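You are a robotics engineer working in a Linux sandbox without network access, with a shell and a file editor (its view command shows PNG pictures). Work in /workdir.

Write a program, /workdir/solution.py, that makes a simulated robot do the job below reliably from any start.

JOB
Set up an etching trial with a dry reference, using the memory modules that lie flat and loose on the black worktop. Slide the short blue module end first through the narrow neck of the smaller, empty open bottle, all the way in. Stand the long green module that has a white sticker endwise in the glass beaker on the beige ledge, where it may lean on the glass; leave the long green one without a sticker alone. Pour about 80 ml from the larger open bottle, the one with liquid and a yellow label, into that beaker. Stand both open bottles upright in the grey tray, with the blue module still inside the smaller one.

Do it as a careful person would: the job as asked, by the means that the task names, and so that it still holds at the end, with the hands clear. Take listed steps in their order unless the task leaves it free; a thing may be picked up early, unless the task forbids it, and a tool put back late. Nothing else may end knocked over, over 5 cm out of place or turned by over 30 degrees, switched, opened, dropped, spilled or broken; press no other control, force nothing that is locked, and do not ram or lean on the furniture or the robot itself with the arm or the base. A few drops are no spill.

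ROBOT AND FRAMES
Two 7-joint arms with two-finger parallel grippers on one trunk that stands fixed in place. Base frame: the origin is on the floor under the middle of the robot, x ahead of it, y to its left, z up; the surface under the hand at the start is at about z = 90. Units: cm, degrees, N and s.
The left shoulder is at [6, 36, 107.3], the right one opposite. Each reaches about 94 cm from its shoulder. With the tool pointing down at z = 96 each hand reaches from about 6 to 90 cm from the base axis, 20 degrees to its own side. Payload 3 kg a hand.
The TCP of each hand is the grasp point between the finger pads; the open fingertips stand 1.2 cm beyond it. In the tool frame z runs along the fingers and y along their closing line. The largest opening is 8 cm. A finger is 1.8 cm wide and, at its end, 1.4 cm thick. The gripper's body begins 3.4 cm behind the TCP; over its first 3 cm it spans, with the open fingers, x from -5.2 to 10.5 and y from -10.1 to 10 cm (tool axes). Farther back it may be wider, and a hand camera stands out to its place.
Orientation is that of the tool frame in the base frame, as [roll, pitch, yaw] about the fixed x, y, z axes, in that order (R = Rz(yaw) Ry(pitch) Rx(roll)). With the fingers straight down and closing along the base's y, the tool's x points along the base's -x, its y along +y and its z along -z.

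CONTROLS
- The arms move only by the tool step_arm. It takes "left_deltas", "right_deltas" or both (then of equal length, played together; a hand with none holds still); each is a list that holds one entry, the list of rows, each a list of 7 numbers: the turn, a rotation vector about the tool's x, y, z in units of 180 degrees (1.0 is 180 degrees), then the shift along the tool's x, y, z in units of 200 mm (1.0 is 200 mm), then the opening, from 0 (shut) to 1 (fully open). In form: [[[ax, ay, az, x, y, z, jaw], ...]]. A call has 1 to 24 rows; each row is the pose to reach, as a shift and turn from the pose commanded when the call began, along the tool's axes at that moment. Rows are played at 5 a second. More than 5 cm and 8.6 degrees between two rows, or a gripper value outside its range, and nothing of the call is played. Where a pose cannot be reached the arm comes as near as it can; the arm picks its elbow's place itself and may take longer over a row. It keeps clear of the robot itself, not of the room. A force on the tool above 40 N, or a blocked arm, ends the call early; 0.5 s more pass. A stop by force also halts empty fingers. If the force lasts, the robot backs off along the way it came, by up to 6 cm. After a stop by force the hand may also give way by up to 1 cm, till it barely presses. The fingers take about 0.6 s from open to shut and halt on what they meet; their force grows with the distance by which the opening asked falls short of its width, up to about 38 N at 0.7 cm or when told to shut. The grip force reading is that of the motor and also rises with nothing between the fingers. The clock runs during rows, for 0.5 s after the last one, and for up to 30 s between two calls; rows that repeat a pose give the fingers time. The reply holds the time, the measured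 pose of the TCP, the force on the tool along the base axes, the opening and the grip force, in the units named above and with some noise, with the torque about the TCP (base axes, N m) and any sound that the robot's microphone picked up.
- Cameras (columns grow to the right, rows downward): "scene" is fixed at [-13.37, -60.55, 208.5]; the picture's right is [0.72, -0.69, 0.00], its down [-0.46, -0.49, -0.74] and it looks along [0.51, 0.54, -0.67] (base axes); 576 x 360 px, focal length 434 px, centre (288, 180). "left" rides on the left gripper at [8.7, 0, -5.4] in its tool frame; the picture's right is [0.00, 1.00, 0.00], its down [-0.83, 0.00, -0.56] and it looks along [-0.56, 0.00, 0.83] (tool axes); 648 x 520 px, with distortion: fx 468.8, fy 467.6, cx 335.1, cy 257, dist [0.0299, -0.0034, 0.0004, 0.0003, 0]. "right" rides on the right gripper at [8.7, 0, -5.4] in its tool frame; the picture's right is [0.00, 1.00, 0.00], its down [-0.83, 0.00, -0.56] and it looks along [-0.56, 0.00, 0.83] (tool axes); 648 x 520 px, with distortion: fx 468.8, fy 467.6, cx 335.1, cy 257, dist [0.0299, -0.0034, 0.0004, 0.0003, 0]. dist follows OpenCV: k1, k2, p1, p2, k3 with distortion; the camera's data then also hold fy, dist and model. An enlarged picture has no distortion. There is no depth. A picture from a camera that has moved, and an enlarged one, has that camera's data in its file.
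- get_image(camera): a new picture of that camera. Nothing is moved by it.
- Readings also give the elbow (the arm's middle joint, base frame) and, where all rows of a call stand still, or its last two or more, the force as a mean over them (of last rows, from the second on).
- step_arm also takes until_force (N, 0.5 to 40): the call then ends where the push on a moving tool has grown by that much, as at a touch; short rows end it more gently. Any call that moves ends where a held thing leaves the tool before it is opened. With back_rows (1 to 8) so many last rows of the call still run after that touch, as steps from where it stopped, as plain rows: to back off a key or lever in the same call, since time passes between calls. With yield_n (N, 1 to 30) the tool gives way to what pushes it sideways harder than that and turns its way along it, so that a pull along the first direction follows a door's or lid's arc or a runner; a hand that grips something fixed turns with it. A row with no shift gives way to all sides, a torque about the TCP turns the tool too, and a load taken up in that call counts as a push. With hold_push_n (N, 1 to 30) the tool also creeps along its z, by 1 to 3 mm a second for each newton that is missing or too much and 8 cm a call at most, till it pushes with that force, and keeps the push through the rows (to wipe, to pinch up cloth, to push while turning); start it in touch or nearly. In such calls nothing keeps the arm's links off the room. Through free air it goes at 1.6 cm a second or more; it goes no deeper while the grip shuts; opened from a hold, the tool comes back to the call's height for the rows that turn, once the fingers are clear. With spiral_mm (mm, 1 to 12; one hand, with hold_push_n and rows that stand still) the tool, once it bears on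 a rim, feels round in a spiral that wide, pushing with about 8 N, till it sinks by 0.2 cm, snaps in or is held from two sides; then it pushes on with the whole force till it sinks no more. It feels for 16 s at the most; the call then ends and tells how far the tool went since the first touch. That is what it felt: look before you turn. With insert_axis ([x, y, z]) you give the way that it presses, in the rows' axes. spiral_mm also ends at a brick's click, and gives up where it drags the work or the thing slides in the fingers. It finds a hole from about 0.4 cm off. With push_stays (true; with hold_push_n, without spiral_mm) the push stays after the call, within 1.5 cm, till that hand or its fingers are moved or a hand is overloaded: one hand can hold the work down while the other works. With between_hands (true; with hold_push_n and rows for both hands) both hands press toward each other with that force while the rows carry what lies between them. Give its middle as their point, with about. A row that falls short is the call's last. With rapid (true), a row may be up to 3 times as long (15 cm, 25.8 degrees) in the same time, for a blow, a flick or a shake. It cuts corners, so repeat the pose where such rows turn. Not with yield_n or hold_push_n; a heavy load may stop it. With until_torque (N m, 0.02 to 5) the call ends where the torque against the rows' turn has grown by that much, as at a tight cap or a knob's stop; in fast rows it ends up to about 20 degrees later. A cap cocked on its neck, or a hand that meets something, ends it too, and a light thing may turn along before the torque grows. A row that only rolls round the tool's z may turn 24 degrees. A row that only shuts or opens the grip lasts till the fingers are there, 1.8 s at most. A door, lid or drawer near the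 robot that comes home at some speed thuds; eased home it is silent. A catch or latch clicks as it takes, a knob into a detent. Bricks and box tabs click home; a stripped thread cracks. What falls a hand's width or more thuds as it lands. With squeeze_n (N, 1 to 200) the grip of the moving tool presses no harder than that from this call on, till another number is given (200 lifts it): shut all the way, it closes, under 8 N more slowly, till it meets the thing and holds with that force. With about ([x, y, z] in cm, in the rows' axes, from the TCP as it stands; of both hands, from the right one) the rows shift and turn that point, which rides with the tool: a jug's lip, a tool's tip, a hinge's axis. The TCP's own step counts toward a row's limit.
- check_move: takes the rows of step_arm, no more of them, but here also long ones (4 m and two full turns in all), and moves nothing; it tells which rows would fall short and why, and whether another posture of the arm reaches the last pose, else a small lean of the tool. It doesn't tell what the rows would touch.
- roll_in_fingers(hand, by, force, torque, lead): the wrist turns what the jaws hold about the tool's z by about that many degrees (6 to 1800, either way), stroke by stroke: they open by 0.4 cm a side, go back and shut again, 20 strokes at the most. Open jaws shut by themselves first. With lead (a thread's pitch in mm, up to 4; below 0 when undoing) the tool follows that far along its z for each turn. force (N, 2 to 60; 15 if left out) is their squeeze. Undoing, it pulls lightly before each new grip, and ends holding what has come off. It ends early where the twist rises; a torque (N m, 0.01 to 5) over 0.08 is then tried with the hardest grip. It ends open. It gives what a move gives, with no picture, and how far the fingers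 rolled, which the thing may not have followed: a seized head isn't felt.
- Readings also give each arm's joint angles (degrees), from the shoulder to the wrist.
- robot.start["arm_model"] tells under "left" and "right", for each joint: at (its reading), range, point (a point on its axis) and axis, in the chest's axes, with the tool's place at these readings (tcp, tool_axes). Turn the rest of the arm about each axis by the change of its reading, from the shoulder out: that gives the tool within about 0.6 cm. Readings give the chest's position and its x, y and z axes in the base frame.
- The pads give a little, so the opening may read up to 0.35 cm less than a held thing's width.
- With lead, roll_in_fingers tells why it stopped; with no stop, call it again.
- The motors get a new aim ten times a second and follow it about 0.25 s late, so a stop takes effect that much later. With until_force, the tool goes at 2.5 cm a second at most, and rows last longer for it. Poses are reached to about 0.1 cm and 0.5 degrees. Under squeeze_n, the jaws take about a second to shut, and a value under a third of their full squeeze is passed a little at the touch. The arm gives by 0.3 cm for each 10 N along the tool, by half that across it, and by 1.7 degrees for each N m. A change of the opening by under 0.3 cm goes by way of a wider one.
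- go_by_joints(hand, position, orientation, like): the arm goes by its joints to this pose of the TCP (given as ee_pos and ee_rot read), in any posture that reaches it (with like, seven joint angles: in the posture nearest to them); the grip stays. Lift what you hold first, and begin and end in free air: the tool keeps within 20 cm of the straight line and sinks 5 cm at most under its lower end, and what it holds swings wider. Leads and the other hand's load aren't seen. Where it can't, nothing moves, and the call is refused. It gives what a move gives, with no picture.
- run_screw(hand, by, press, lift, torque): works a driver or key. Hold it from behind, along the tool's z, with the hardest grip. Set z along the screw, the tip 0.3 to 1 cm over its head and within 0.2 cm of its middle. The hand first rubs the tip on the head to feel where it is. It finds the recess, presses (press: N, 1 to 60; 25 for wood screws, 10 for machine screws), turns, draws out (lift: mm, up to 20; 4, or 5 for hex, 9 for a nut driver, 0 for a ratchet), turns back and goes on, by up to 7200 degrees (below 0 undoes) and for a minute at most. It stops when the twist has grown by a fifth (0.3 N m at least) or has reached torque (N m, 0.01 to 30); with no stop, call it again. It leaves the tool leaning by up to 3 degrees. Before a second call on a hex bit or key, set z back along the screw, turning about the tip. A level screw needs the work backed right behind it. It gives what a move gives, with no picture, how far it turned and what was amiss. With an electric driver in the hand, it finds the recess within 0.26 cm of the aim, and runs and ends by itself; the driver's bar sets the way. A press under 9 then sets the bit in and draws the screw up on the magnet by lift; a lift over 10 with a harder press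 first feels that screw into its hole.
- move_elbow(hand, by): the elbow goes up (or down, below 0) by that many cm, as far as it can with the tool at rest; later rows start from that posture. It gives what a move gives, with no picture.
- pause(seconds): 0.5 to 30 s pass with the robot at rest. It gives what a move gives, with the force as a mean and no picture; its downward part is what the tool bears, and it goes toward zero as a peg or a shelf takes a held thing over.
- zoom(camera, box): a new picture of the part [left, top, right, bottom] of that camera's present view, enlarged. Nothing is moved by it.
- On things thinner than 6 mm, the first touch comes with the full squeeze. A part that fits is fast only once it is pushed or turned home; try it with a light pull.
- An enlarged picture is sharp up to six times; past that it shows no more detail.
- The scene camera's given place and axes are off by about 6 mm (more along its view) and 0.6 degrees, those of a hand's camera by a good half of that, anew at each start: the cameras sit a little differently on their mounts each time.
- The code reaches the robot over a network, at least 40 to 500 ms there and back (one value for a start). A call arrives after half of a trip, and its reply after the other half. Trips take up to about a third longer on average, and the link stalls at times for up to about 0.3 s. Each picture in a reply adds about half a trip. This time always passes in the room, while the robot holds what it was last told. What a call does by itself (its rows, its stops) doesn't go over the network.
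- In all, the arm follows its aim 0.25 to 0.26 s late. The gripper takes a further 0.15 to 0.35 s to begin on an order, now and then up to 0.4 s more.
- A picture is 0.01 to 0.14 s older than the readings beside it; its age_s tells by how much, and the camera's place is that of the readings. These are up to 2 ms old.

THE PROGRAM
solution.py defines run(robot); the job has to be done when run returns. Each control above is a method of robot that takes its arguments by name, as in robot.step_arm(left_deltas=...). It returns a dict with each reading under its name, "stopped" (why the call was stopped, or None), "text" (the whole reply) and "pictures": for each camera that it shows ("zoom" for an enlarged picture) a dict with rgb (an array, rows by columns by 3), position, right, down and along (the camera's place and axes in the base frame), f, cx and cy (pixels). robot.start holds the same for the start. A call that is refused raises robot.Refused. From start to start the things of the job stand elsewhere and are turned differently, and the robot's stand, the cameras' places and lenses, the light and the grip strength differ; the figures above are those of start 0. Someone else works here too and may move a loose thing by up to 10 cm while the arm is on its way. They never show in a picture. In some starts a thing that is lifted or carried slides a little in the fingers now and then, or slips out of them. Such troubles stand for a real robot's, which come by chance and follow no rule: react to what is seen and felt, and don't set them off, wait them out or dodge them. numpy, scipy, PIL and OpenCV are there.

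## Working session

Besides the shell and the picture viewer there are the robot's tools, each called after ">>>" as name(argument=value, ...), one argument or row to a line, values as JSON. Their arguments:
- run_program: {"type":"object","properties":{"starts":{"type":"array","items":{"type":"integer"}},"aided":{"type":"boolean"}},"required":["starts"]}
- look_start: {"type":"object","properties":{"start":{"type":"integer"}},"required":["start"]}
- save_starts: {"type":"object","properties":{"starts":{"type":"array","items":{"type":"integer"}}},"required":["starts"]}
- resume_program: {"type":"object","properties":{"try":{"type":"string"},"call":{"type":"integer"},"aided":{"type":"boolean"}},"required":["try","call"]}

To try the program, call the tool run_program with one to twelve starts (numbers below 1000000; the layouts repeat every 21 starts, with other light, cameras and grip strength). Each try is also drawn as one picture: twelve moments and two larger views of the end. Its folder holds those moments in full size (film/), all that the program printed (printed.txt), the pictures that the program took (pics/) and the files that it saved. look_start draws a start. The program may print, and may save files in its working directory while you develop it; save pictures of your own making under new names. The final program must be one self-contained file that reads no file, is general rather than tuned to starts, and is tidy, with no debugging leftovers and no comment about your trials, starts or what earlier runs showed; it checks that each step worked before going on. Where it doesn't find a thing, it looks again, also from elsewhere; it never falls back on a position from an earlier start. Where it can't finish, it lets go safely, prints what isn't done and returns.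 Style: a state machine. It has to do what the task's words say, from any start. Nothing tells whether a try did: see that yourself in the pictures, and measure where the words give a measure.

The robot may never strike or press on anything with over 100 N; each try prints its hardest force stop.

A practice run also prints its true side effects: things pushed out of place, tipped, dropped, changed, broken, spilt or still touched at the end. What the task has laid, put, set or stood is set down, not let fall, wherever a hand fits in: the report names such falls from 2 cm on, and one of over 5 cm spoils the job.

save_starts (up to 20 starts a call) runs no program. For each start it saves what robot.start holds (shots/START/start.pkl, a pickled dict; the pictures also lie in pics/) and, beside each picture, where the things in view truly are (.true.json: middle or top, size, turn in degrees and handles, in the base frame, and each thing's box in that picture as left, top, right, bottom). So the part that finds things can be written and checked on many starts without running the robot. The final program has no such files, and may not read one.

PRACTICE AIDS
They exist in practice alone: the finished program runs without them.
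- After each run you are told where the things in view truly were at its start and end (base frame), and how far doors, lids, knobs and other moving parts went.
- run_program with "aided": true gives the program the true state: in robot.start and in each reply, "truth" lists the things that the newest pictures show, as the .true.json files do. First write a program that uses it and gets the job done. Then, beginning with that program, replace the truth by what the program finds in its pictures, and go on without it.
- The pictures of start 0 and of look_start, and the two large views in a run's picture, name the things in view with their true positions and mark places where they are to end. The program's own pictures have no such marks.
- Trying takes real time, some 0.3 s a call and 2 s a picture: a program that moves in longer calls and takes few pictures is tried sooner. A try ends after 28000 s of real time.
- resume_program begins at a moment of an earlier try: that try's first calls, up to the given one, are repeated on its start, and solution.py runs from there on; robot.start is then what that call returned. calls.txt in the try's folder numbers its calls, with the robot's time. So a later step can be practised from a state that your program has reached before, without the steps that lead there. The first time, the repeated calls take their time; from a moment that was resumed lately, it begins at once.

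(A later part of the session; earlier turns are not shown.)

>>> run_program(
  starts=[420,421,422,423,424,425,426,429,430,431,432,437],
  aided=false,
)

```text
start 420: the program ran to its end; ended at 488 s after 192 calls; force stops 0; side effects: none; picture: runs/032_start420/film.png
truly, at the start (base frame, cm): laptop memory module middle [68.6, -5.7, 90.5], turned 72.0 degrees; sample bottle top [60.2, -25.4, 90.4], turned -2.0 degrees; column stand middle [98.9, 21.9, 118.0], turned -90.0 degrees; memory module middle [70.1, -4.0, 90.2], turned -99.0 degrees; etchant bottle middle [48.7, 22.3, 96.8], turned 178.0 degrees; lab beaker middle [58.5, 3.0, 94.7], turned -142.0 degrees; laptop tray middle [39.4, -18.2, 91.6], turned 82.0 degrees; sample bottle middle [60.2, -25.4, 94.7], turned -2.0 degrees; pump plug middle [55.7, -47.7, 107.0], turned -90.0 degrees; thick silicone tubing middle [82.7, 7.4, 108.7]; luer collar middle [81.8, 5.9, 105.6], turned -84.0 degrees; luer socket middle [81.3, 5.7, 104.8], turned -84.0 degrees; bluish PTFE tubing middle [82.9, 16.7, 105.7]; white vent plug middle [80.8, 19.8, 103.4], turned -90.0 degrees; luer socket middle [84.5, 14.4, 107.0], turned -145.0 degrees; luer collar middle [85.4, 11.1, 107.8], turned -145.0 degrees
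truly, at the end (base frame, cm): laptop memory module middle [38.9, -22.7, 94.2], turned 34.0 degrees; sample bottle top [38.7, -22.7, 90.8], turned -2.0 degrees; column stand middle [98.9, 21.9, 118.0], turned -90.0 degrees; memory module middle [59.2, 2.8, 96.3], turned -11.0 degrees; beaker top [58.4, 2.9, 90.4], turned -142.0 degrees; etchant bottle middle [39.9, -14.2, 97.2], turned 103.0 degrees; lab beaker middle [58.5, 3.0, 94.7], turned -142.0 degrees; laptop tray middle [39.4, -18.2, 91.6], turned 82.0 degrees; sample bottle middle [38.7, -22.7, 95.1], turned -2.0 degrees; pump plug middle [55.7, -47.7, 107.0], turned -90.0 degrees
truly, parts that move: white tube clamp turns from 0 (shut) to 60 (open) degrees: -0 at the start, -0 to -0 on the way, -0 at the end; pump speed dial turns from 0 (shut) to 270 (open) degrees: 129.6 at the start, 129.6 to 129.6 on the way, 129.6 at the end; pump rotor turns from 0 (shut) to 360 (open) degrees: -0 at the start, -0 to -0 on the way, -0 at the end; tube clamp catch slides from 0 (shut) to 5 (open) mm: -0 at the start, -0 to -0 on the way, -0 at the end
Done: the blue module into the small bottle.
Done: the green module into the beaker.
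At 86.5 degrees 47 ml have been poured.
At 90.3 degrees 63 ml have been poured.
At 92.2 degrees 90 ml have been poured.
Done: 80 ml into the beaker.
Done: the large bottle into the tray.
Done: the small bottle into the tray.
The job is done.

start 421: the program ran to its end; ended at 547 s after 214 calls; force stops 0; side effects: none; picture: runs/032_start421/film.png
truly, at the start (base frame, cm): laptop memory module middle [58.6, -10.7, 90.5], turned 72.0 degrees; sample bottle top [35.1, -22.0, 90.4], turned 43.0 degrees; column stand middle [88.9, 16.9, 118.0], turned -90.0 degrees; memory module middle [60.1, -9.0, 90.2], turned -99.0 degrees; etchant bottle middle [31.7, 20.1, 96.8], turned -165.0 degrees; lab beaker middle [44.8, 19.0, 94.7], turned -91.0 degrees; laptop tray middle [27.8, 0.8, 91.6], turned 89.0 degrees; sample bottle middle [35.1, -22.0, 94.7], turned 43.0 degrees; luer collar middle [74.6, 19.6, 108.0], turned -150.0 degrees; bluish PTFE tubing middle [71.9, 21.5, 105.7]; luer socket middle [75.1, 18.7, 108.1], turned -150.0 degrees; thin PTFE tubing middle [79.6, 11.3, 116.0]; bluish PTFE tubing middle [72.9, 11.7, 105.7]; white vent plug middle [70.8, 14.8, 103.4], turned -90.0 degrees; luer socket middle [72.1, 0.2, 114.5], turned -91.0 degrees; luer collar middle [72.1, 0.5, 113.6], turned -91.0 degrees
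truly, at the end (base frame, cm): laptop memory module middle [27.8, -3.6, 94.2], turned -60.0 degrees; sample bottle top [27.9, -3.8, 90.8], turned 43.0 degrees; column stand middle [88.9, 16.9, 118.0], turned -90.0 degrees; memory module middle [45.2, 18.1, 96.3], turned -61.0 degrees; beaker top [44.8, 18.8, 90.4], turned -91.0 degrees; etchant bottle middle [27.8, 4.5, 97.2], turned -164.0 degrees; lab beaker middle [44.8, 19.0, 94.7], turned -91.0 degrees; laptop tray middle [27.8, 0.8, 91.6], turned 89.0 degrees; sample bottle middle [27.9, -3.8, 95.1], turned 43.0 degrees; pump plug middle [45.7, -52.7, 107.0], turned -90.0 degrees
truly, parts that move: pump speed dial turns from 0 (shut) to 270 (open) degrees: 129.6 at the start, 129.6 to 129.6 on the way, 129.6 at the end; white tube clamp turns from 0 (shut) to 60 (open) degrees: -0 at the start, -0 to -0 on the way, -0 at the end; pump rotor turns from 0 (shut) to 360 (open) degrees: -0 at the start, -0 to -0 on the way, -0 at the end; tube clamp catch slides from 0 (shut) to 5 (open) mm: -0 at the start, -0 to -0 on the way, -0 at the end; hood light switch turns from -14 (shut) to 14 (open) degrees: 14 at the start, 14 to 14 on the way, 14 at the end; fan switch turns from -14 (shut) to 14 (open) degrees: 14 at the start, 14 to 14 on the way, 14 at the end
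Done: the blue module into the small bottle.
Done: the green module into the beaker.
At 86.5 degrees 41 ml have been poured.
At 90.9 degrees 75 ml have been poured.
Done: 80 ml into the beaker.
Done: the large bottle into the tray.
Done: the small bottle into the tray.
The job is done.

start 422: the program ran to its end; ended at 493 s after 217 calls; force stops 0; side effects: none; picture: runs/032_start422/film.png
truly, at the start (base frame, cm): laptop memory module middle [58.6, -10.7, 90.5], turned 72.0 degrees; sample bottle top [46.9, -25.5, 90.4], turned 133.0 degrees; column stand middle [88.9, 16.9, 118.0], turned -90.0 degrees; memory module middle [60.1, -9.0, 90.2], turned -99.0 degrees; beaker top [40.2, 11.9, 90.4], turned -53.0 degrees; etchant bottle middle [27.1, 19.3, 96.8], turned 92.0 degrees; lab beaker middle [40.1, 12.0, 94.7], turned -53.0 degrees; laptop tray middle [29.4, -22.8, 91.6], turned 60.0 degrees; sample bottle middle [46.9, -25.5, 94.7], turned 133.0 degrees; luer socket middle [72.1, 0.3, 114.5], turned -91.0 degrees; luer collar middle [72.1, 0.5, 113.6], turned -91.0 degrees; thick silicone tubing middle [72.7, 2.4, 108.7]; bluish PTFE tubing middle [72.9, 11.7, 105.7]; luer socket middle [74.5, 9.4, 107.0], turned -145.0 degrees; thin PTFE tubing middle [79.6, 11.3, 116.0]; white vent plug middle [70.8, 14.8, 103.4], turned -90.0 degrees
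truly, at the end (base frame, cm): laptop memory module middle [31.8, -18.5, 94.2], turned -89.0 degrees; sample bottle top [31.9, -18.8, 90.8], turned 133.0 degrees; column stand middle [88.9, 16.9, 118.0], turned -90.0 degrees; memory module middle [40.7, 11.4, 96.3], turned -46.0 degrees; beaker top [40.2, 11.9, 90.4], turned -53.0 degrees; etchant bottle middle [27.5, -25.6, 97.2], turned -118.0 degrees; lab beaker middle [40.1, 12.0, 94.7], turned -53.0 degrees; laptop tray middle [29.4, -22.8, 91.6], turned 60.0 degrees; sample bottle middle [31.9, -18.8, 95.1], turned 133.0 degrees; pump plug middle [45.7, -52.7, 107.0], turned -90.0 degrees; pump speed dial middle [79.1, -15.5, 108.0], turned to 129.6 degrees (shut 0.0, open 270.0)
truly, parts that move: pump speed dial turns from 0 (shut) to 270 (open) degrees: 129.6 at the start, 129.6 to 129.6 on the way, 129.6 at the end; pump power switch turns from -14 (shut) to 14 (open) degrees: 14 at the start, 14 to 14 on the way, 14 at the end; max key slides from 0 (shut) to 2 (open) mm: -0 at the start, -0 to -0 on the way, -0 at the end; zero key slides from 0 (shut) to 2 (open) mm: -0 at the start, -0 to -0 on the way, -0 at the end; white tube clamp turns from 0 (shut) to 60 (open) degrees: -0 at the start, -0 to -0 on the way, -0 at the end; pump rotor turns from 0 (shut) to 360 (open) degrees: -0 at the start, -0 to -0 on the way, -0 at the end; tube clamp catch slides from 0 (shut) to 5 (open) mm: -0 at the start, -0 to -0 on the way, -0 at the end
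Done: the blue module into the small bottle.
Done: the green module into the beaker.
At 86.5 degrees 28 ml have been poured.
At 91.7 degrees 83 ml have been poured.
Done: 80 ml into the beaker.
Done: the large bottle into the tray.
Done: the small bottle into the tray.
The job is done.

start 423: the program ran to its end; ended at 624 s after 242 calls; force stops 0; side effects: none; picture: runs/032_start423/film.png
truly, at the start (base frame, cm): laptop memory module middle [58.6, -5.7, 90.5], turned 72.0 degrees; sample bottle top [42.4, -27.1, 90.4], turned 135.0 degrees; column stand middle [88.9, 21.9, 118.0], turned -90.0 degrees; memory module middle [60.1, -4.0, 90.2], turned -99.0 degrees; beaker top [41.9, -2.9, 90.4], turned 177.0 degrees; etchant bottle middle [40.7, 20.9, 96.8], turned -13.0 degrees; lab beaker middle [42.1, -2.9, 94.7], turned 177.0 degrees; laptop tray middle [27.4, -6.9, 91.6], turned 87.0 degrees; sample bottle middle [42.4, -27.1, 94.7], turned 135.0 degrees; pump plug middle [45.7, -47.7, 107.0], turned -90.0 degrees; luer socket middle [72.1, 5.3, 114.5], turned -91.0 degrees; luer collar middle [72.1, 5.5, 113.6], turned -91.0 degrees; thick silicone tubing middle [72.7, 7.4, 108.7]; thin PTFE tubing middle [74.5, -1.9, 115.4]; thin PTFE tubing middle [79.6, 16.3, 116.0]; bluish PTFE tubing middle [72.9, 16.7, 105.7]
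truly, at the end (base frame, cm): laptop memory module middle [27.2, -11.9, 94.2], turned 122.0 degrees; column stand middle [88.9, 21.9, 118.0], turned -90.0 degrees; memory module middle [42.7, -3.1, 96.3], turned -18.0 degrees; beaker top [41.9, -2.9, 90.4], turned 177.0 degrees; etchant bottle middle [27.2, -3.3, 97.2], turned -29.0 degrees; lab beaker middle [42.1, -2.9, 94.7], turned 177.0 degrees; laptop tray middle [27.4, -6.9, 91.6], turned 87.0 degrees; sample bottle middle [27.5, -12.0, 95.1], turned 136.0 degrees; pump plug middle [45.7, -47.7, 107.0], turned -90.0 degrees
truly, parts that move: pump speed dial turns from 0 (shut) to 270 (open) degrees: 129.6 at the start, 129.6 to 129.6 on the way, 129.6 at the end; white tube clamp turns from 0 (shut) to 60 (open) degrees: -0 at the start, -0 to -0 on the way, -0 at the end; tube clamp catch slides from 0 (shut) to 5 (open) mm: -0 at the start, -0 to -0 on the way, -0 at the end; pump rotor turns from 0 (shut) to 360 (open) degrees: -0 at the start, -0 to -0 on the way, -0 at the end
Done: the blue module into the small bottle.
Done: the green module into the beaker.
At 86.5 degrees 39 ml have been poured.
At 91.2 degrees 78 ml have been poured.
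Done: 80 ml into the beaker.
STOW: the large bottle is better carried to the tray by its neck
Done: the large bottle into the tray.
Done: the small bottle into the tray.
The job is done.

start 424: the program ran to its end; ended at 628 s after 273 calls; force stops 0; side effects: none; picture: runs/032_start424/film.png
truly, at the start (base frame, cm): laptop memory module middle [58.6, -20.7, 90.5], turned 72.0 degrees; sample bottle top [42.4, -19.4, 90.4], turned 66.0 degrees; column stand middle [88.9, 6.9, 118.0], turned -90.0 degrees; memory module middle [60.1, -19.0, 90.2], turned -99.0 degrees; etchant bottle middle [27.7, 16.7, 96.8], turned 82.0 degrees; lab beaker middle [48.4, 6.6, 94.7], turned -59.0 degrees; laptop tray middle [29.6, -10.0, 91.6], turned -84.0 degrees; sample bottle middle [42.4, -19.4, 94.7], turned 66.0 degrees; bluish PTFE tubing middle [71.9, 11.5, 105.7]; luer collar middle [74.6, 9.6, 108.0], turned -150.0 degrees; luer socket middle [75.1, 8.7, 108.1], turned -150.0 degrees; white vent plug middle [70.8, 4.8, 103.4], turned -90.0 degrees; white vent plug middle [70.0, 10.0, 101.4], turned -90.0 degrees; bluish PTFE tubing middle [72.9, 1.7, 105.7]; thin PTFE tubing middle [79.6, 1.3, 116.0]; luer socket middle [74.5, -0.6, 107.0], turned -145.0 degrees
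truly, at the end (base frame, cm): sample bottle top [27.0, -26.9, 90.4], turned 67.0 degrees; column stand middle [88.9, 6.9, 118.0], turned -90.0 degrees; memory module middle [49.3, 6.5, 96.3], turned 1.0 degrees; etchant bottle middle [29.0, -5.9, 97.2], turned 143.0 degrees; lab beaker middle [48.4, 6.6, 94.7], turned -59.0 degrees; laptop tray middle [29.6, -10.0, 91.6], turned -84.0 degrees; sample bottle middle [27.0, -26.9, 94.7], turned 67.0 degrees; memory module middle [63.3, -16.4, 90.1], turned -99.0 degrees
truly, parts that move: pump speed dial turns from 0 (shut) to 270 (open) degrees: 129.6 at the start, 129.6 to 129.6 on the way, 129.6 at the end; pump power switch turns from -14 (shut) to 14 (open) degrees: 14 at the start, 14 to 14 on the way, 14 at the end; max key slides from 0 (shut) to 2 (open) mm: -0 at the start, -0 to -0 on the way, -0 at the end; white tube clamp turns from 0 (shut) to 60 (open) degrees: -0 at the start, -0 to -0 on the way, -0 at the end; pump rotor turns from 0 (shut) to 360 (open) degrees: -0 at the start, -0 to -0 on the way, -0 at the end; tube clamp catch slides from 0 (shut) to 5 (open) mm: -0 at the start, -0 to -0 on the way, -0 at the end
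Done: the blue module into the small bottle.
Done: the green module into the beaker.
At 86.5 degrees 40 ml have been poured.
At 91.1 degrees 82 ml have been poured.
Done: 80 ml into the beaker.
Done: the large bottle into the tray.
STOW: the tray is not where it was
STOW: the tray is not where it was
STOW: the tray is not where it was
STOW: the tray is not where it was
STOW: the tray is not where it was
STOW: the tray is not where it was
STOW: the tray is not where it was
Not done: the small bottle into the tray

start 425: the program ran to its end; ended at 527 s after 204 calls; force stops 0; side effects: none; picture: runs/032_start425/film.png
truly, at the start (base frame, cm): laptop memory module middle [63.6, -0.7, 90.5], turned 72.0 degrees; sample bottle top [37.8, -15.8, 90.4], turned -35.0 degrees; column stand middle [93.9, 26.9, 118.0], turned -90.0 degrees; memory module middle [65.1, 1.0, 90.2], turned -99.0 degrees; beaker top [49.9, 7.6, 90.4], turned -131.0 degrees; etchant bottle middle [39.5, 36.6, 96.8], turned -114.0 degrees; lab beaker middle [50.0, 7.7, 94.7], turned -131.0 degrees; laptop tray middle [35.2, 15.9, 91.6], turned -85.0 degrees; sample bottle middle [37.8, -15.8, 94.7], turned -35.0 degrees; bluish PTFE tubing middle [76.9, 31.5, 105.7]; luer collar middle [79.6, 29.6, 108.0], turned -150.0 degrees; luer socket middle [80.1, 28.7, 108.1], turned -150.0 degrees; thin PTFE tubing middle [84.6, 21.3, 116.0]; white vent plug middle [75.0, 30.0, 101.4], turned -90.0 degrees; white vent plug middle [75.8, 24.8, 103.4], turned -90.0 degrees; pump plug middle [50.7, -42.7, 107.0], turned -90.0 degrees
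truly, at the end (base frame, cm): laptop memory module middle [35.7, 11.0, 94.2], turned 93.0 degrees; sample bottle top [35.8, 11.1, 90.8], turned -35.0 degrees; column stand middle [93.9, 26.9, 118.0], turned -90.0 degrees; memory module middle [50.7, 7.7, 96.3], turned 2.0 degrees; beaker top [49.9, 7.6, 90.4], turned -131.0 degrees; etchant bottle middle [35.2, 19.9, 97.2], turned -69.0 degrees; lab beaker middle [50.0, 7.7, 94.7], turned -131.0 degrees; laptop tray middle [35.2, 15.9, 91.6], turned -86.0 degrees; sample bottle middle [35.8, 11.1, 95.1], turned -35.0 degrees; blue ported cap middle [76.6, 24.2, 97.6], turned -90.0 degrees; pump plug middle [50.7, -42.7, 107.0], turned -90.0 degrees; blue ported cap middle [76.3, 30.0, 96.6], turned -90.0 degrees; memory module middle [68.8, 29.1, 93.3], turned -116.0 degrees
truly, parts that move: white tube clamp turns from 0 (shut) to 60 (open) degrees: -0 at the start, -0 to -0 on the way, -0 at the end; tube clamp catch slides from 0 (shut) to 5 (open) mm: -0 at the start, -0 to -0 on the way, -0 at the end; pump rotor turns from 0 (shut) to 360 (open) degrees: -0 at the start, -0 to -0 on the way, -0 at the end
Done: the blue module into the small bottle.
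Done: the green module into the beaker.
At 86.5 degrees 37 ml have been poured.
At 91.5 degrees 79 ml have been poured.
Done: 80 ml into the beaker.
Done: the large bottle into the tray.
Done: the small bottle into the tray.
The job is done.

start 426: the program ran to its end; ended at 502 s after 196 calls; force stops 0; side effects: none; picture: runs/032_start426/film.png
truly, at the start (base frame, cm): laptop memory module middle [78.6, -10.7, 90.5], turned 72.0 degrees; column stand middle [108.9, 16.9, 118.0], turned -90.0 degrees; memory module middle [80.1, -9.0, 90.2], turned -99.0 degrees; etchant bottle middle [51.5, 22.7, 96.8], turned -79.0 degrees; lab beaker middle [63.3, 25.0, 94.7], turned -58.0 degrees; laptop tray middle [60.8, -4.7, 91.6], turned -165.0 degrees; sample bottle middle [51.9, -38.9, 94.7], turned -86.0 degrees; pump plug middle [65.7, -52.7, 107.0], turned -90.0 degrees; pump cord middle [87.8, -32.2, 91.8]; thick silicone tubing middle [94.6, -18.0, 102.3]
truly, at the end (base frame, cm): laptop memory module middle [56.4, -6.2, 94.2], turned 61.0 degrees; sample bottle top [56.6, -5.8, 90.8], turned -86.0 degrees; column stand middle [108.9, 16.9, 118.0], turned -90.0 degrees; memory module middle [64.0, 25.3, 96.3], turned 36.0 degrees; beaker top [63.4, 24.9, 90.4], turned -58.0 degrees; etchant bottle middle [64.5, -3.8, 97.2], turned -79.0 degrees; lab beaker middle [63.3, 25.0, 94.7], turned -58.0 degrees; laptop tray middle [60.8, -4.7, 91.6], turned -165.0 degrees; sample bottle middle [56.6, -5.8, 95.1], turned -86.0 degrees; pump plug middle [65.7, -52.7, 107.0], turned -90.0 degrees
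truly, parts that move: pump speed dial turns from 0 (shut) to 270 (open) degrees: 129.6 at the start, 129.6 to 129.6 on the way, 129.6 at the end; white tube clamp turns from 0 (shut) to 60 (open) degrees: -0 at the start, -0 to -0 on the way, -0 at the end; pump rotor turns from 0 (shut) to 360 (open) degrees: -0 at the start, -0 to -0 on the way, -0 at the end; tube clamp catch slides from 0 (shut) to 5 (open) mm: -0 at the start, -0 to -0 on the way, -0 at the end
Done: the blue module into the small bottle.
Done: the green module into the beaker.
At 86.5 degrees 47 ml have been poured.
At 90.2 degrees 71 ml have been poured.
At 91.3 degrees 78 ml have been poured.
Done: 80 ml into the beaker.
Done: the large bottle into the tray.
Done: the small bottle into the tray.
The job is done.

start 429: the program ran to its end; ended at 664 s after 243 calls; force stops 0; side effects: none; picture: runs/032_start429/film.png
truly, at the start (base frame, cm): laptop memory module middle [58.6, -10.7, 90.5], turned 72.0 degrees; sample bottle top [39.5, -22.4, 90.4], turned -151.0 degrees; column stand middle [88.9, 16.9, 118.0], turned -90.0 degrees; memory module middle [60.1, -9.0, 90.2], turned -99.0 degrees; beaker top [44.5, -9.0, 90.4], turned -44.0 degrees; etchant bottle middle [40.6, 17.3, 96.8], turned 145.0 degrees; lab beaker middle [44.4, -8.9, 94.7], turned -44.0 degrees; laptop tray middle [30.0, -6.0, 91.6], turned -90.0 degrees; sample bottle middle [39.5, -22.4, 94.7], turned -151.0 degrees; thin PTFE tubing middle [79.6, 11.3, 116.0]; luer collar middle [74.6, 19.6, 108.0], turned -150.0 degrees; luer socket middle [75.1, 18.7, 108.1], turned -150.0 degrees; bluish PTFE tubing middle [71.9, 21.5, 105.7]; luer collar middle [72.1, 0.5, 113.6], turned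 -91.0 degrees; bluish PTFE tubing middle [72.9, 11.7, 105.7]; luer socket middle [74.5, 9.4, 107.0], turned -145.0 degrees
truly, at the end (base frame, cm): laptop memory module middle [29.8, -10.9, 94.2], turned -88.0 degrees; sample bottle top [29.9, -10.7, 90.8], turned -147.0 degrees; column stand middle [88.9, 16.9, 118.0], turned -90.0 degrees; memory module middle [45.3, -9.2, 96.2], turned -12.0 degrees; beaker top [44.6, -9.0, 90.4], turned -43.0 degrees; etchant bottle middle [30.0, -1.7, 97.2], turned 159.0 degrees; lab beaker middle [44.5, -8.9, 94.7], turned -43.0 degrees; laptop tray middle [30.0, -6.0, 91.6], turned -90.0 degrees; sample bottle middle [29.9, -10.7, 95.1], turned -147.0 degrees; pump plug middle [45.7, -52.7, 107.0], turned -90.0 degrees; memory module middle [63.8, 19.0, 93.3], turned -116.0 degrees
truly, parts that move: pump speed dial turns from 0 (shut) to 270 (open) degrees: 129.6 at the start, 129.6 to 129.6 on the way, 129.6 at the end; white tube clamp turns from 0 (shut) to 60 (open) degrees: -0 at the start, -0 to -0 on the way, -0 at the end; pump rotor turns from 0 (shut) to 360 (open) degrees: -0 at the start, -0 to -0 on the way, -0 at the end; tube clamp catch slides from 0 (shut) to 5 (open) mm: -0 at the start, -0 to -0 on the way, -0 at the end
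Done: the blue module into the small bottle.
Done: the green module into the beaker.
At 86.5 degrees 49 ml have been poured.
At 90.1 degrees 80 ml have been poured.
Done: 80 ml into the beaker.
Done: the large bottle into the tray.
STOW: the left arm stopped: stopped in row 12 (left hand): the held thing left the tool; the commanded pose is now the measured one
Done: the small bottle into the tray.
The job is done.

start 430: the program ran to its end; ended at 657 s after 234 calls; force stops 0; side effects: none; picture: runs/032_start430/film.png
truly, at the start (base frame, cm): laptop memory module middle [63.6, -0.7, 90.5], turned 72.0 degrees; sample bottle top [44.4, -27.0, 90.4], turned 55.0 degrees; column stand middle [93.9, 26.9, 118.0], turned -90.0 degrees; memory module middle [65.1, 1.0, 90.2], turned -99.0 degrees; beaker top [36.0, 21.3, 90.4], turned 122.0 degrees; etchant bottle middle [44.7, 35.2, 96.8], turned 97.0 degrees; lab beaker middle [36.1, 21.1, 94.7], turned 122.0 degrees; laptop tray middle [34.9, 0.3, 91.6], turned 79.0 degrees; sample bottle middle [44.4, -27.0, 94.7], turned 55.0 degrees; pump plug middle [50.7, -42.7, 107.0], turned -90.0 degrees; luer socket middle [80.7, -4.1, 110.2], turned -86.0 degrees; luer collar middle [80.6, -4.7, 109.2], turned -86.0 degrees; thin PTFE tubing middle [79.5, 3.1, 115.4]; thick silicone tubing middle [79.6, -8.0, 102.3]; pump speed dial middle [84.1, -5.5, 108.0], turned to 129.6 degrees (shut 0.0, open 270.0); pump power switch middle [83.5, -5.7, 104.7], turned to 14.0 degrees (shut -14.0, open 14.0)
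truly, at the end (base frame, cm): laptop memory module middle [34.1, -3.8, 94.2], turned -88.0 degrees; sample bottle top [34.1, -4.1, 90.8], turned 56.0 degrees; column stand middle [93.9, 26.9, 118.0], turned -90.0 degrees; memory module middle [36.8, 21.3, 96.3], turned 2.0 degrees; beaker top [36.0, 21.3, 90.4], turned 122.0 degrees; etchant bottle middle [35.5, 4.2, 97.2], turned 82.0 degrees; lab beaker middle [36.1, 21.1, 94.7], turned 122.0 degrees; laptop tray middle [34.9, 0.3, 91.6], turned 79.0 degrees; sample bottle middle [34.1, -4.1, 95.1], turned 56.0 degrees; thin PTFE tubing middle [84.6, 21.3, 116.0]; luer collar middle [80.4, 16.1, 107.8], turned -145.0 degrees; blue ported cap middle [76.7, 24.1, 97.6], turned -90.0 degrees; pump plug middle [50.7, -42.7, 107.0], turned -90.0 degrees; blue ported cap middle [76.4, 30.0, 96.6], turned -90.0 degrees; thin PTFE tubing middle [88.8, 27.0, 117.0]; memory module middle [68.8, 29.0, 93.3], turned -116.0 degrees
truly, parts that move: pump speed dial turns from 0 (shut) to 270 (open) degrees: 129.6 at the start, 129.6 to 129.6 on the way, 129.6 at the end; pump power switch turns from -14 (shut) to 14 (open) degrees: 14 at the start, 14 to 14 on the way, 14 at the end; white tube clamp turns from 0 (shut) to 60 (open) degrees: -0 at the start, -0 to -0 on the way, -0 at the end; pump rotor turns from 0 (shut) to 360 (open) degrees: -0 at the start, -0 to -0 on the way, -0 at the end; tube clamp catch slides from 0 (shut) to 5 (open) mm: -0 at the start, -0 to -0 on the way, -0 at the end
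Done: the blue module into the small bottle.
Done: the green module into the beaker.
At 86.5 degrees 41 ml have been poured.
At 91.0 degrees 83 ml have been poured.
Done: 80 ml into the beaker.
STOW: the large bottle is better carried to the tray by its neck
Done: the large bottle into the tray.
Done: the small bottle into the tray.
The job is done.

start 431: the program ran to its end; ended at 636 s after 222 calls; force stops 0; side effects: none; picture: runs/032_start431/film.png
truly, at the start (base frame, cm): laptop memory module middle [58.6, -0.7, 90.5], turned 72.0 degrees; sample bottle top [44.0, 5.7, 90.4], turned 113.0 degrees; column stand middle [88.9, 26.9, 118.0], turned -90.0 degrees; memory module middle [60.1, 1.0, 90.2], turned -99.0 degrees; beaker top [47.1, 23.7, 90.4], turned 168.0 degrees; etchant bottle middle [37.3, 25.7, 96.8], turned 90.0 degrees; lab beaker middle [47.3, 23.7, 94.7], turned 168.0 degrees; laptop tray middle [27.9, 2.8, 91.6], turned 100.0 degrees; sample bottle middle [44.0, 5.7, 94.7], turned 113.0 degrees; thin PTFE tubing middle [74.5, 3.1, 115.4]; bluish PTFE tubing middle [71.9, 31.5, 105.7]; luer socket middle [75.7, -4.1, 110.2], turned -86.0 degrees; luer collar middle [75.6, -4.6, 109.2], turned -86.0 degrees; white vent plug middle [70.0, 30.0, 101.4], turned -90.0 degrees; luer collar middle [74.6, 29.6, 108.0], turned -150.0 degrees; luer socket middle [75.1, 28.7, 108.1], turned -150.0 degrees
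truly, at the end (base frame, cm): laptop memory module middle [29.0, -1.8, 94.2], turned -154.0 degrees; sample bottle top [28.9, -1.7, 90.8], turned 113.0 degrees; column stand middle [88.9, 26.9, 118.0], turned -90.0 degrees; memory module middle [47.4, 23.0, 96.3], turned -68.0 degrees; beaker top [47.1, 23.7, 90.4], turned 168.0 degrees; etchant bottle middle [27.3, 6.5, 97.2], turned 74.0 degrees; lab beaker middle [47.3, 23.7, 94.7], turned 168.0 degrees; laptop tray middle [27.9, 2.8, 91.6], turned 100.0 degrees; sample bottle middle [28.9, -1.7, 95.1], turned 113.0 degrees; pump plug middle [45.7, -42.7, 107.0], turned -90.0 degrees; memory module middle [63.8, 29.1, 93.3], turned -116.0 degrees
truly, parts that move: pump speed dial turns from 0 (shut) to 270 (open) degrees: 129.6 at the start, 129.6 to 129.6 on the way, 129.6 at the end; white tube clamp turns from 0 (shut) to 60 (open) degrees: -0 at the start, -0 to -0 on the way, -0 at the end; tube clamp catch slides from 0 (shut) to 5 (open) mm: -0 at the start, -0 to -0 on the way, -0 at the end; pump rotor turns from 0 (shut) to 360 (open) degrees: -0 at the start, -0 to -0 on the way, -0 at the end; max key slides from 0 (shut) to 2 (open) mm: -0 at the start, -0 to -0 on the way, -0 at the end
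Done: the blue module into the small bottle.
Done: the green module into the beaker.
At 86.5 degrees 39 ml have been poured.
At 91.2 degrees 73 ml have been poured.
At 92.0 degrees 76 ml have been poured.
Done: 80 ml into the beaker.
Done: the large bottle into the tray.
Done: the small bottle into the tray.
The job is done.

start 432: the program ran to its end; ended at 762 s after 301 calls; force stops 0; side effects: none; picture: runs/032_start432/film.png
truly, at the start (base frame, cm): laptop memory module middle [58.6, -5.7, 90.5], turned 72.0 degrees; column stand middle [88.9, 21.9, 118.0], turned -90.0 degrees; memory module middle [60.1, -4.0, 90.2], turned -99.0 degrees; etchant bottle middle [35.8, 27.8, 96.8], turned -157.0 degrees; lab beaker middle [32.1, 16.7, 94.7], turned -114.0 degrees; laptop tray middle [30.2, -3.5, 91.6], turned -107.0 degrees; sample bottle middle [38.7, -33.6, 94.7], turned -20.0 degrees; bluish PTFE tubing middle [71.9, 26.5, 105.7]; luer collar middle [74.6, 24.6, 108.0], turned -150.0 degrees; luer socket middle [75.1, 23.7, 108.1], turned -150.0 degrees; luer socket middle [72.1, 5.3, 114.5], turned -91.0 degrees; luer collar middle [72.1, 5.5, 113.6], turned -91.0 degrees; thin PTFE tubing middle [79.6, 16.3, 116.0]; white vent plug middle [70.8, 19.8, 103.4], turned -90.0 degrees; bluish PTFE tubing middle [72.9, 16.7, 105.7]; luer socket middle [74.5, 14.4, 107.0], turned -145.0 degrees
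truly, at the end (base frame, cm): laptop memory module middle [28.7, -8.2, 94.2], turned -120.0 degrees; memory module middle [32.7, 16.2, 96.3], turned 156.0 degrees; etchant bottle middle [31.6, 0.1, 97.2], turned -157.0 degrees; lab beaker middle [32.1, 16.7, 94.7], turned -114.0 degrees; laptop tray middle [30.2, -3.5, 91.6], turned -108.0 degrees; sample bottle middle [28.9, -7.9, 95.1], turned -49.0 degrees; pump plug middle [45.7, -47.7, 107.0], turned -90.0 degrees; blue ported cap middle [71.6, 19.2, 97.6], turned -90.0 degrees; memory module middle [63.8, 24.1, 93.3], turned -116.0 degrees
truly, parts that move: white tube clamp turns from 0 (shut) to 60 (open) degrees: -0 at the start, -0 to -0 on the way, -0 at the end; pump rotor turns from 0 (shut) to 360 (open) degrees: -0 at the start, -0 to -0 on the way, -0 at the end; tube clamp catch slides from 0 (shut) to 5 (open) mm: -0 at the start, -0 to -0 on the way, -0 at the end
INSERT: the left arm stopped: stopped in row 8 (left hand): the held thing left the tool; the commanded pose is now the measured one
Done: the blue module into the small bottle.
STAND: the green has slipped out of the fingers
Done: the green module into the beaker.
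At 86.5 degrees 43 ml have been poured.
At 90.8 degrees 78 ml have been poured.
Done: 80 ml into the beaker.
STOW: the large bottle is better carried to the tray by its neck
Done: the large bottle into the tray.
Done: the small bottle into the tray.
The job is done.

start 437: the program ran to its end; ended at 578 s after 219 calls; force stops 0; side effects: none; picture: runs/032_start437/film.png
truly, at the start (base frame, cm): laptop memory module middle [63.6, -0.7, 90.5], turned 72.0 degrees; sample bottle top [54.0, -26.2, 90.4], turned -106.0 degrees; column stand middle [93.9, 26.9, 118.0], turned -90.0 degrees; memory module middle [65.1, 1.0, 90.2], turned -99.0 degrees; beaker top [54.5, 35.4, 90.4], turned -134.0 degrees; etchant bottle middle [43.7, 28.7, 96.8], turned 170.0 degrees; lab beaker middle [54.6, 35.5, 94.7], turned -134.0 degrees; laptop tray middle [35.2, 6.9, 91.6], turned 17.0 degrees; sample bottle middle [54.0, -26.2, 94.7], turned -106.0 degrees; bluish PTFE tubing middle [76.9, 31.5, 105.7]; luer collar middle [79.6, 29.6, 108.0], turned -150.0 degrees; luer socket middle [80.1, 28.7, 108.1], turned -150.0 degrees; white vent plug middle [75.8, 24.8, 103.4], turned -90.0 degrees; bluish PTFE tubing middle [77.9, 21.7, 105.7]; thin PTFE tubing middle [84.6, 21.3, 116.0]; thick silicone tubing middle [77.7, 12.4, 108.7]
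truly, at the end (base frame, cm): laptop memory module middle [40.0, 8.8, 94.2], turned -93.0 degrees; sample bottle top [40.1, 8.7, 90.8], turned -107.0 degrees; column stand middle [93.9, 26.9, 118.0], turned -90.0 degrees; memory module middle [55.1, 34.9, 96.3], turned -38.0 degrees; beaker top [54.5, 35.3, 90.4], turned -133.0 degrees; etchant bottle middle [31.5, 5.7, 97.2], turned 155.0 degrees; lab beaker middle [54.6, 35.5, 94.7], turned -133.0 degrees; laptop tray middle [35.2, 6.9, 91.6], turned 17.0 degrees; sample bottle middle [40.1, 8.7, 95.1], turned -107.0 degrees; thin PTFE tubing middle [84.6, 21.3, 116.0]; luer collar middle [80.4, 16.2, 107.8], turned -145.0 degrees; blue ported cap middle [76.6, 24.2, 97.6], turned -90.0 degrees; pump plug middle [50.7, -42.7, 107.0], turned -90.0 degrees; thin PTFE tubing middle [88.8, 27.1, 117.0]; blue ported cap middle [76.3, 30.0, 96.6], turned -90.0 degrees; memory module middle [68.8, 29.1, 93.3], turned -116.0 degrees
truly, parts that move: pump speed dial turns from 0 (shut) to 270 (open) degrees: 129.6 at the start, 129.6 to 129.6 on the way, 129.6 at the end; white tube clamp turns from 0 (shut) to 60 (open) degrees: -0 at the start, -0 to -0 on the way, -0 at the end; pump rotor turns from 0 (shut) to 360 (open) degrees: -0 at the start, -0 to -0 on the way, -0 at the end; tube clamp catch slides from 0 (shut) to 5 (open) mm: -0 at the start, -0 to -0 on the way, -0 at the end
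Done: the blue module into the small bottle.
Done: the green module into the beaker.
At 86.5 degrees 44 ml have been poured.
At 90.7 degrees 74 ml have been poured.
Done: 80 ml into the beaker.
Done: the large bottle into the tray.
Done: the small bottle into the tray.
The job is done.
```

```bash
cd /workdir; ls; ls runs | tail -20; ls runs/032_start424; cat runs/032_start424/printed.txt; ls runs/032_start424/pics | tail -50
```

```text
dev
old
pics
runs
shots
solution.py
src
start0
viz
027_start347
027_start348
027_start350
027_start354
028_start348
029_start345
030_start311
031_start318
032_start420
032_start421
032_start422
032_start423
032_start424
032_start425
032_start426
032_start429
032_start430
032_start431
032_start432
032_start437
calls.txt
film
film.png
pics
printed.txt
solution.py
Done: the blue module into the small bottle.
Done: the green module into the beaker.
At 86.5 degrees 40 ml have been poured.
At 91.1 degrees 82 ml have been poured.
Done: 80 ml into the beaker.
Done: the large bottle into the tray.
STOW: the tray is not where it was
STOW: the tray is not where it was
STOW: the tray is not where it was
STOW: the tray is not where it was
STOW: the tray is not where it was
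STOW: the tray is not where it was
STOW: the tray is not where it was
Not done: the small bottle into the tray
218_left.json
218_left.png
222_left.json
222_left.png
224_zoom.json
224_zoom.png
226_left.json
226_left.png
227_zoom.json
227_zoom.png
229_left.json
229_left.png
230_zoom.json
230_zoom.png
235_right.json
235_right.png
239_left.json
239_left.png
243_zoom.json
243_zoom.png
248_right.json
248_right.png
252_left.json
252_left.png
256_zoom.json
256_zoom.png
260_right.json
260_right.png
264_left.json
264_left.png
269_zoom.json
269_zoom.png
273_right.json
273_right.png
278_left.json
278_left.png
282_zoom.json
282_zoom.png
288_right.json
288_right.png
291_left.json
291_left.png
295_zoom.json
295_zoom.png
299_right.json
299_right.png
303_left.json
303_left.png
308_zoom.json
308_zoom.png
```

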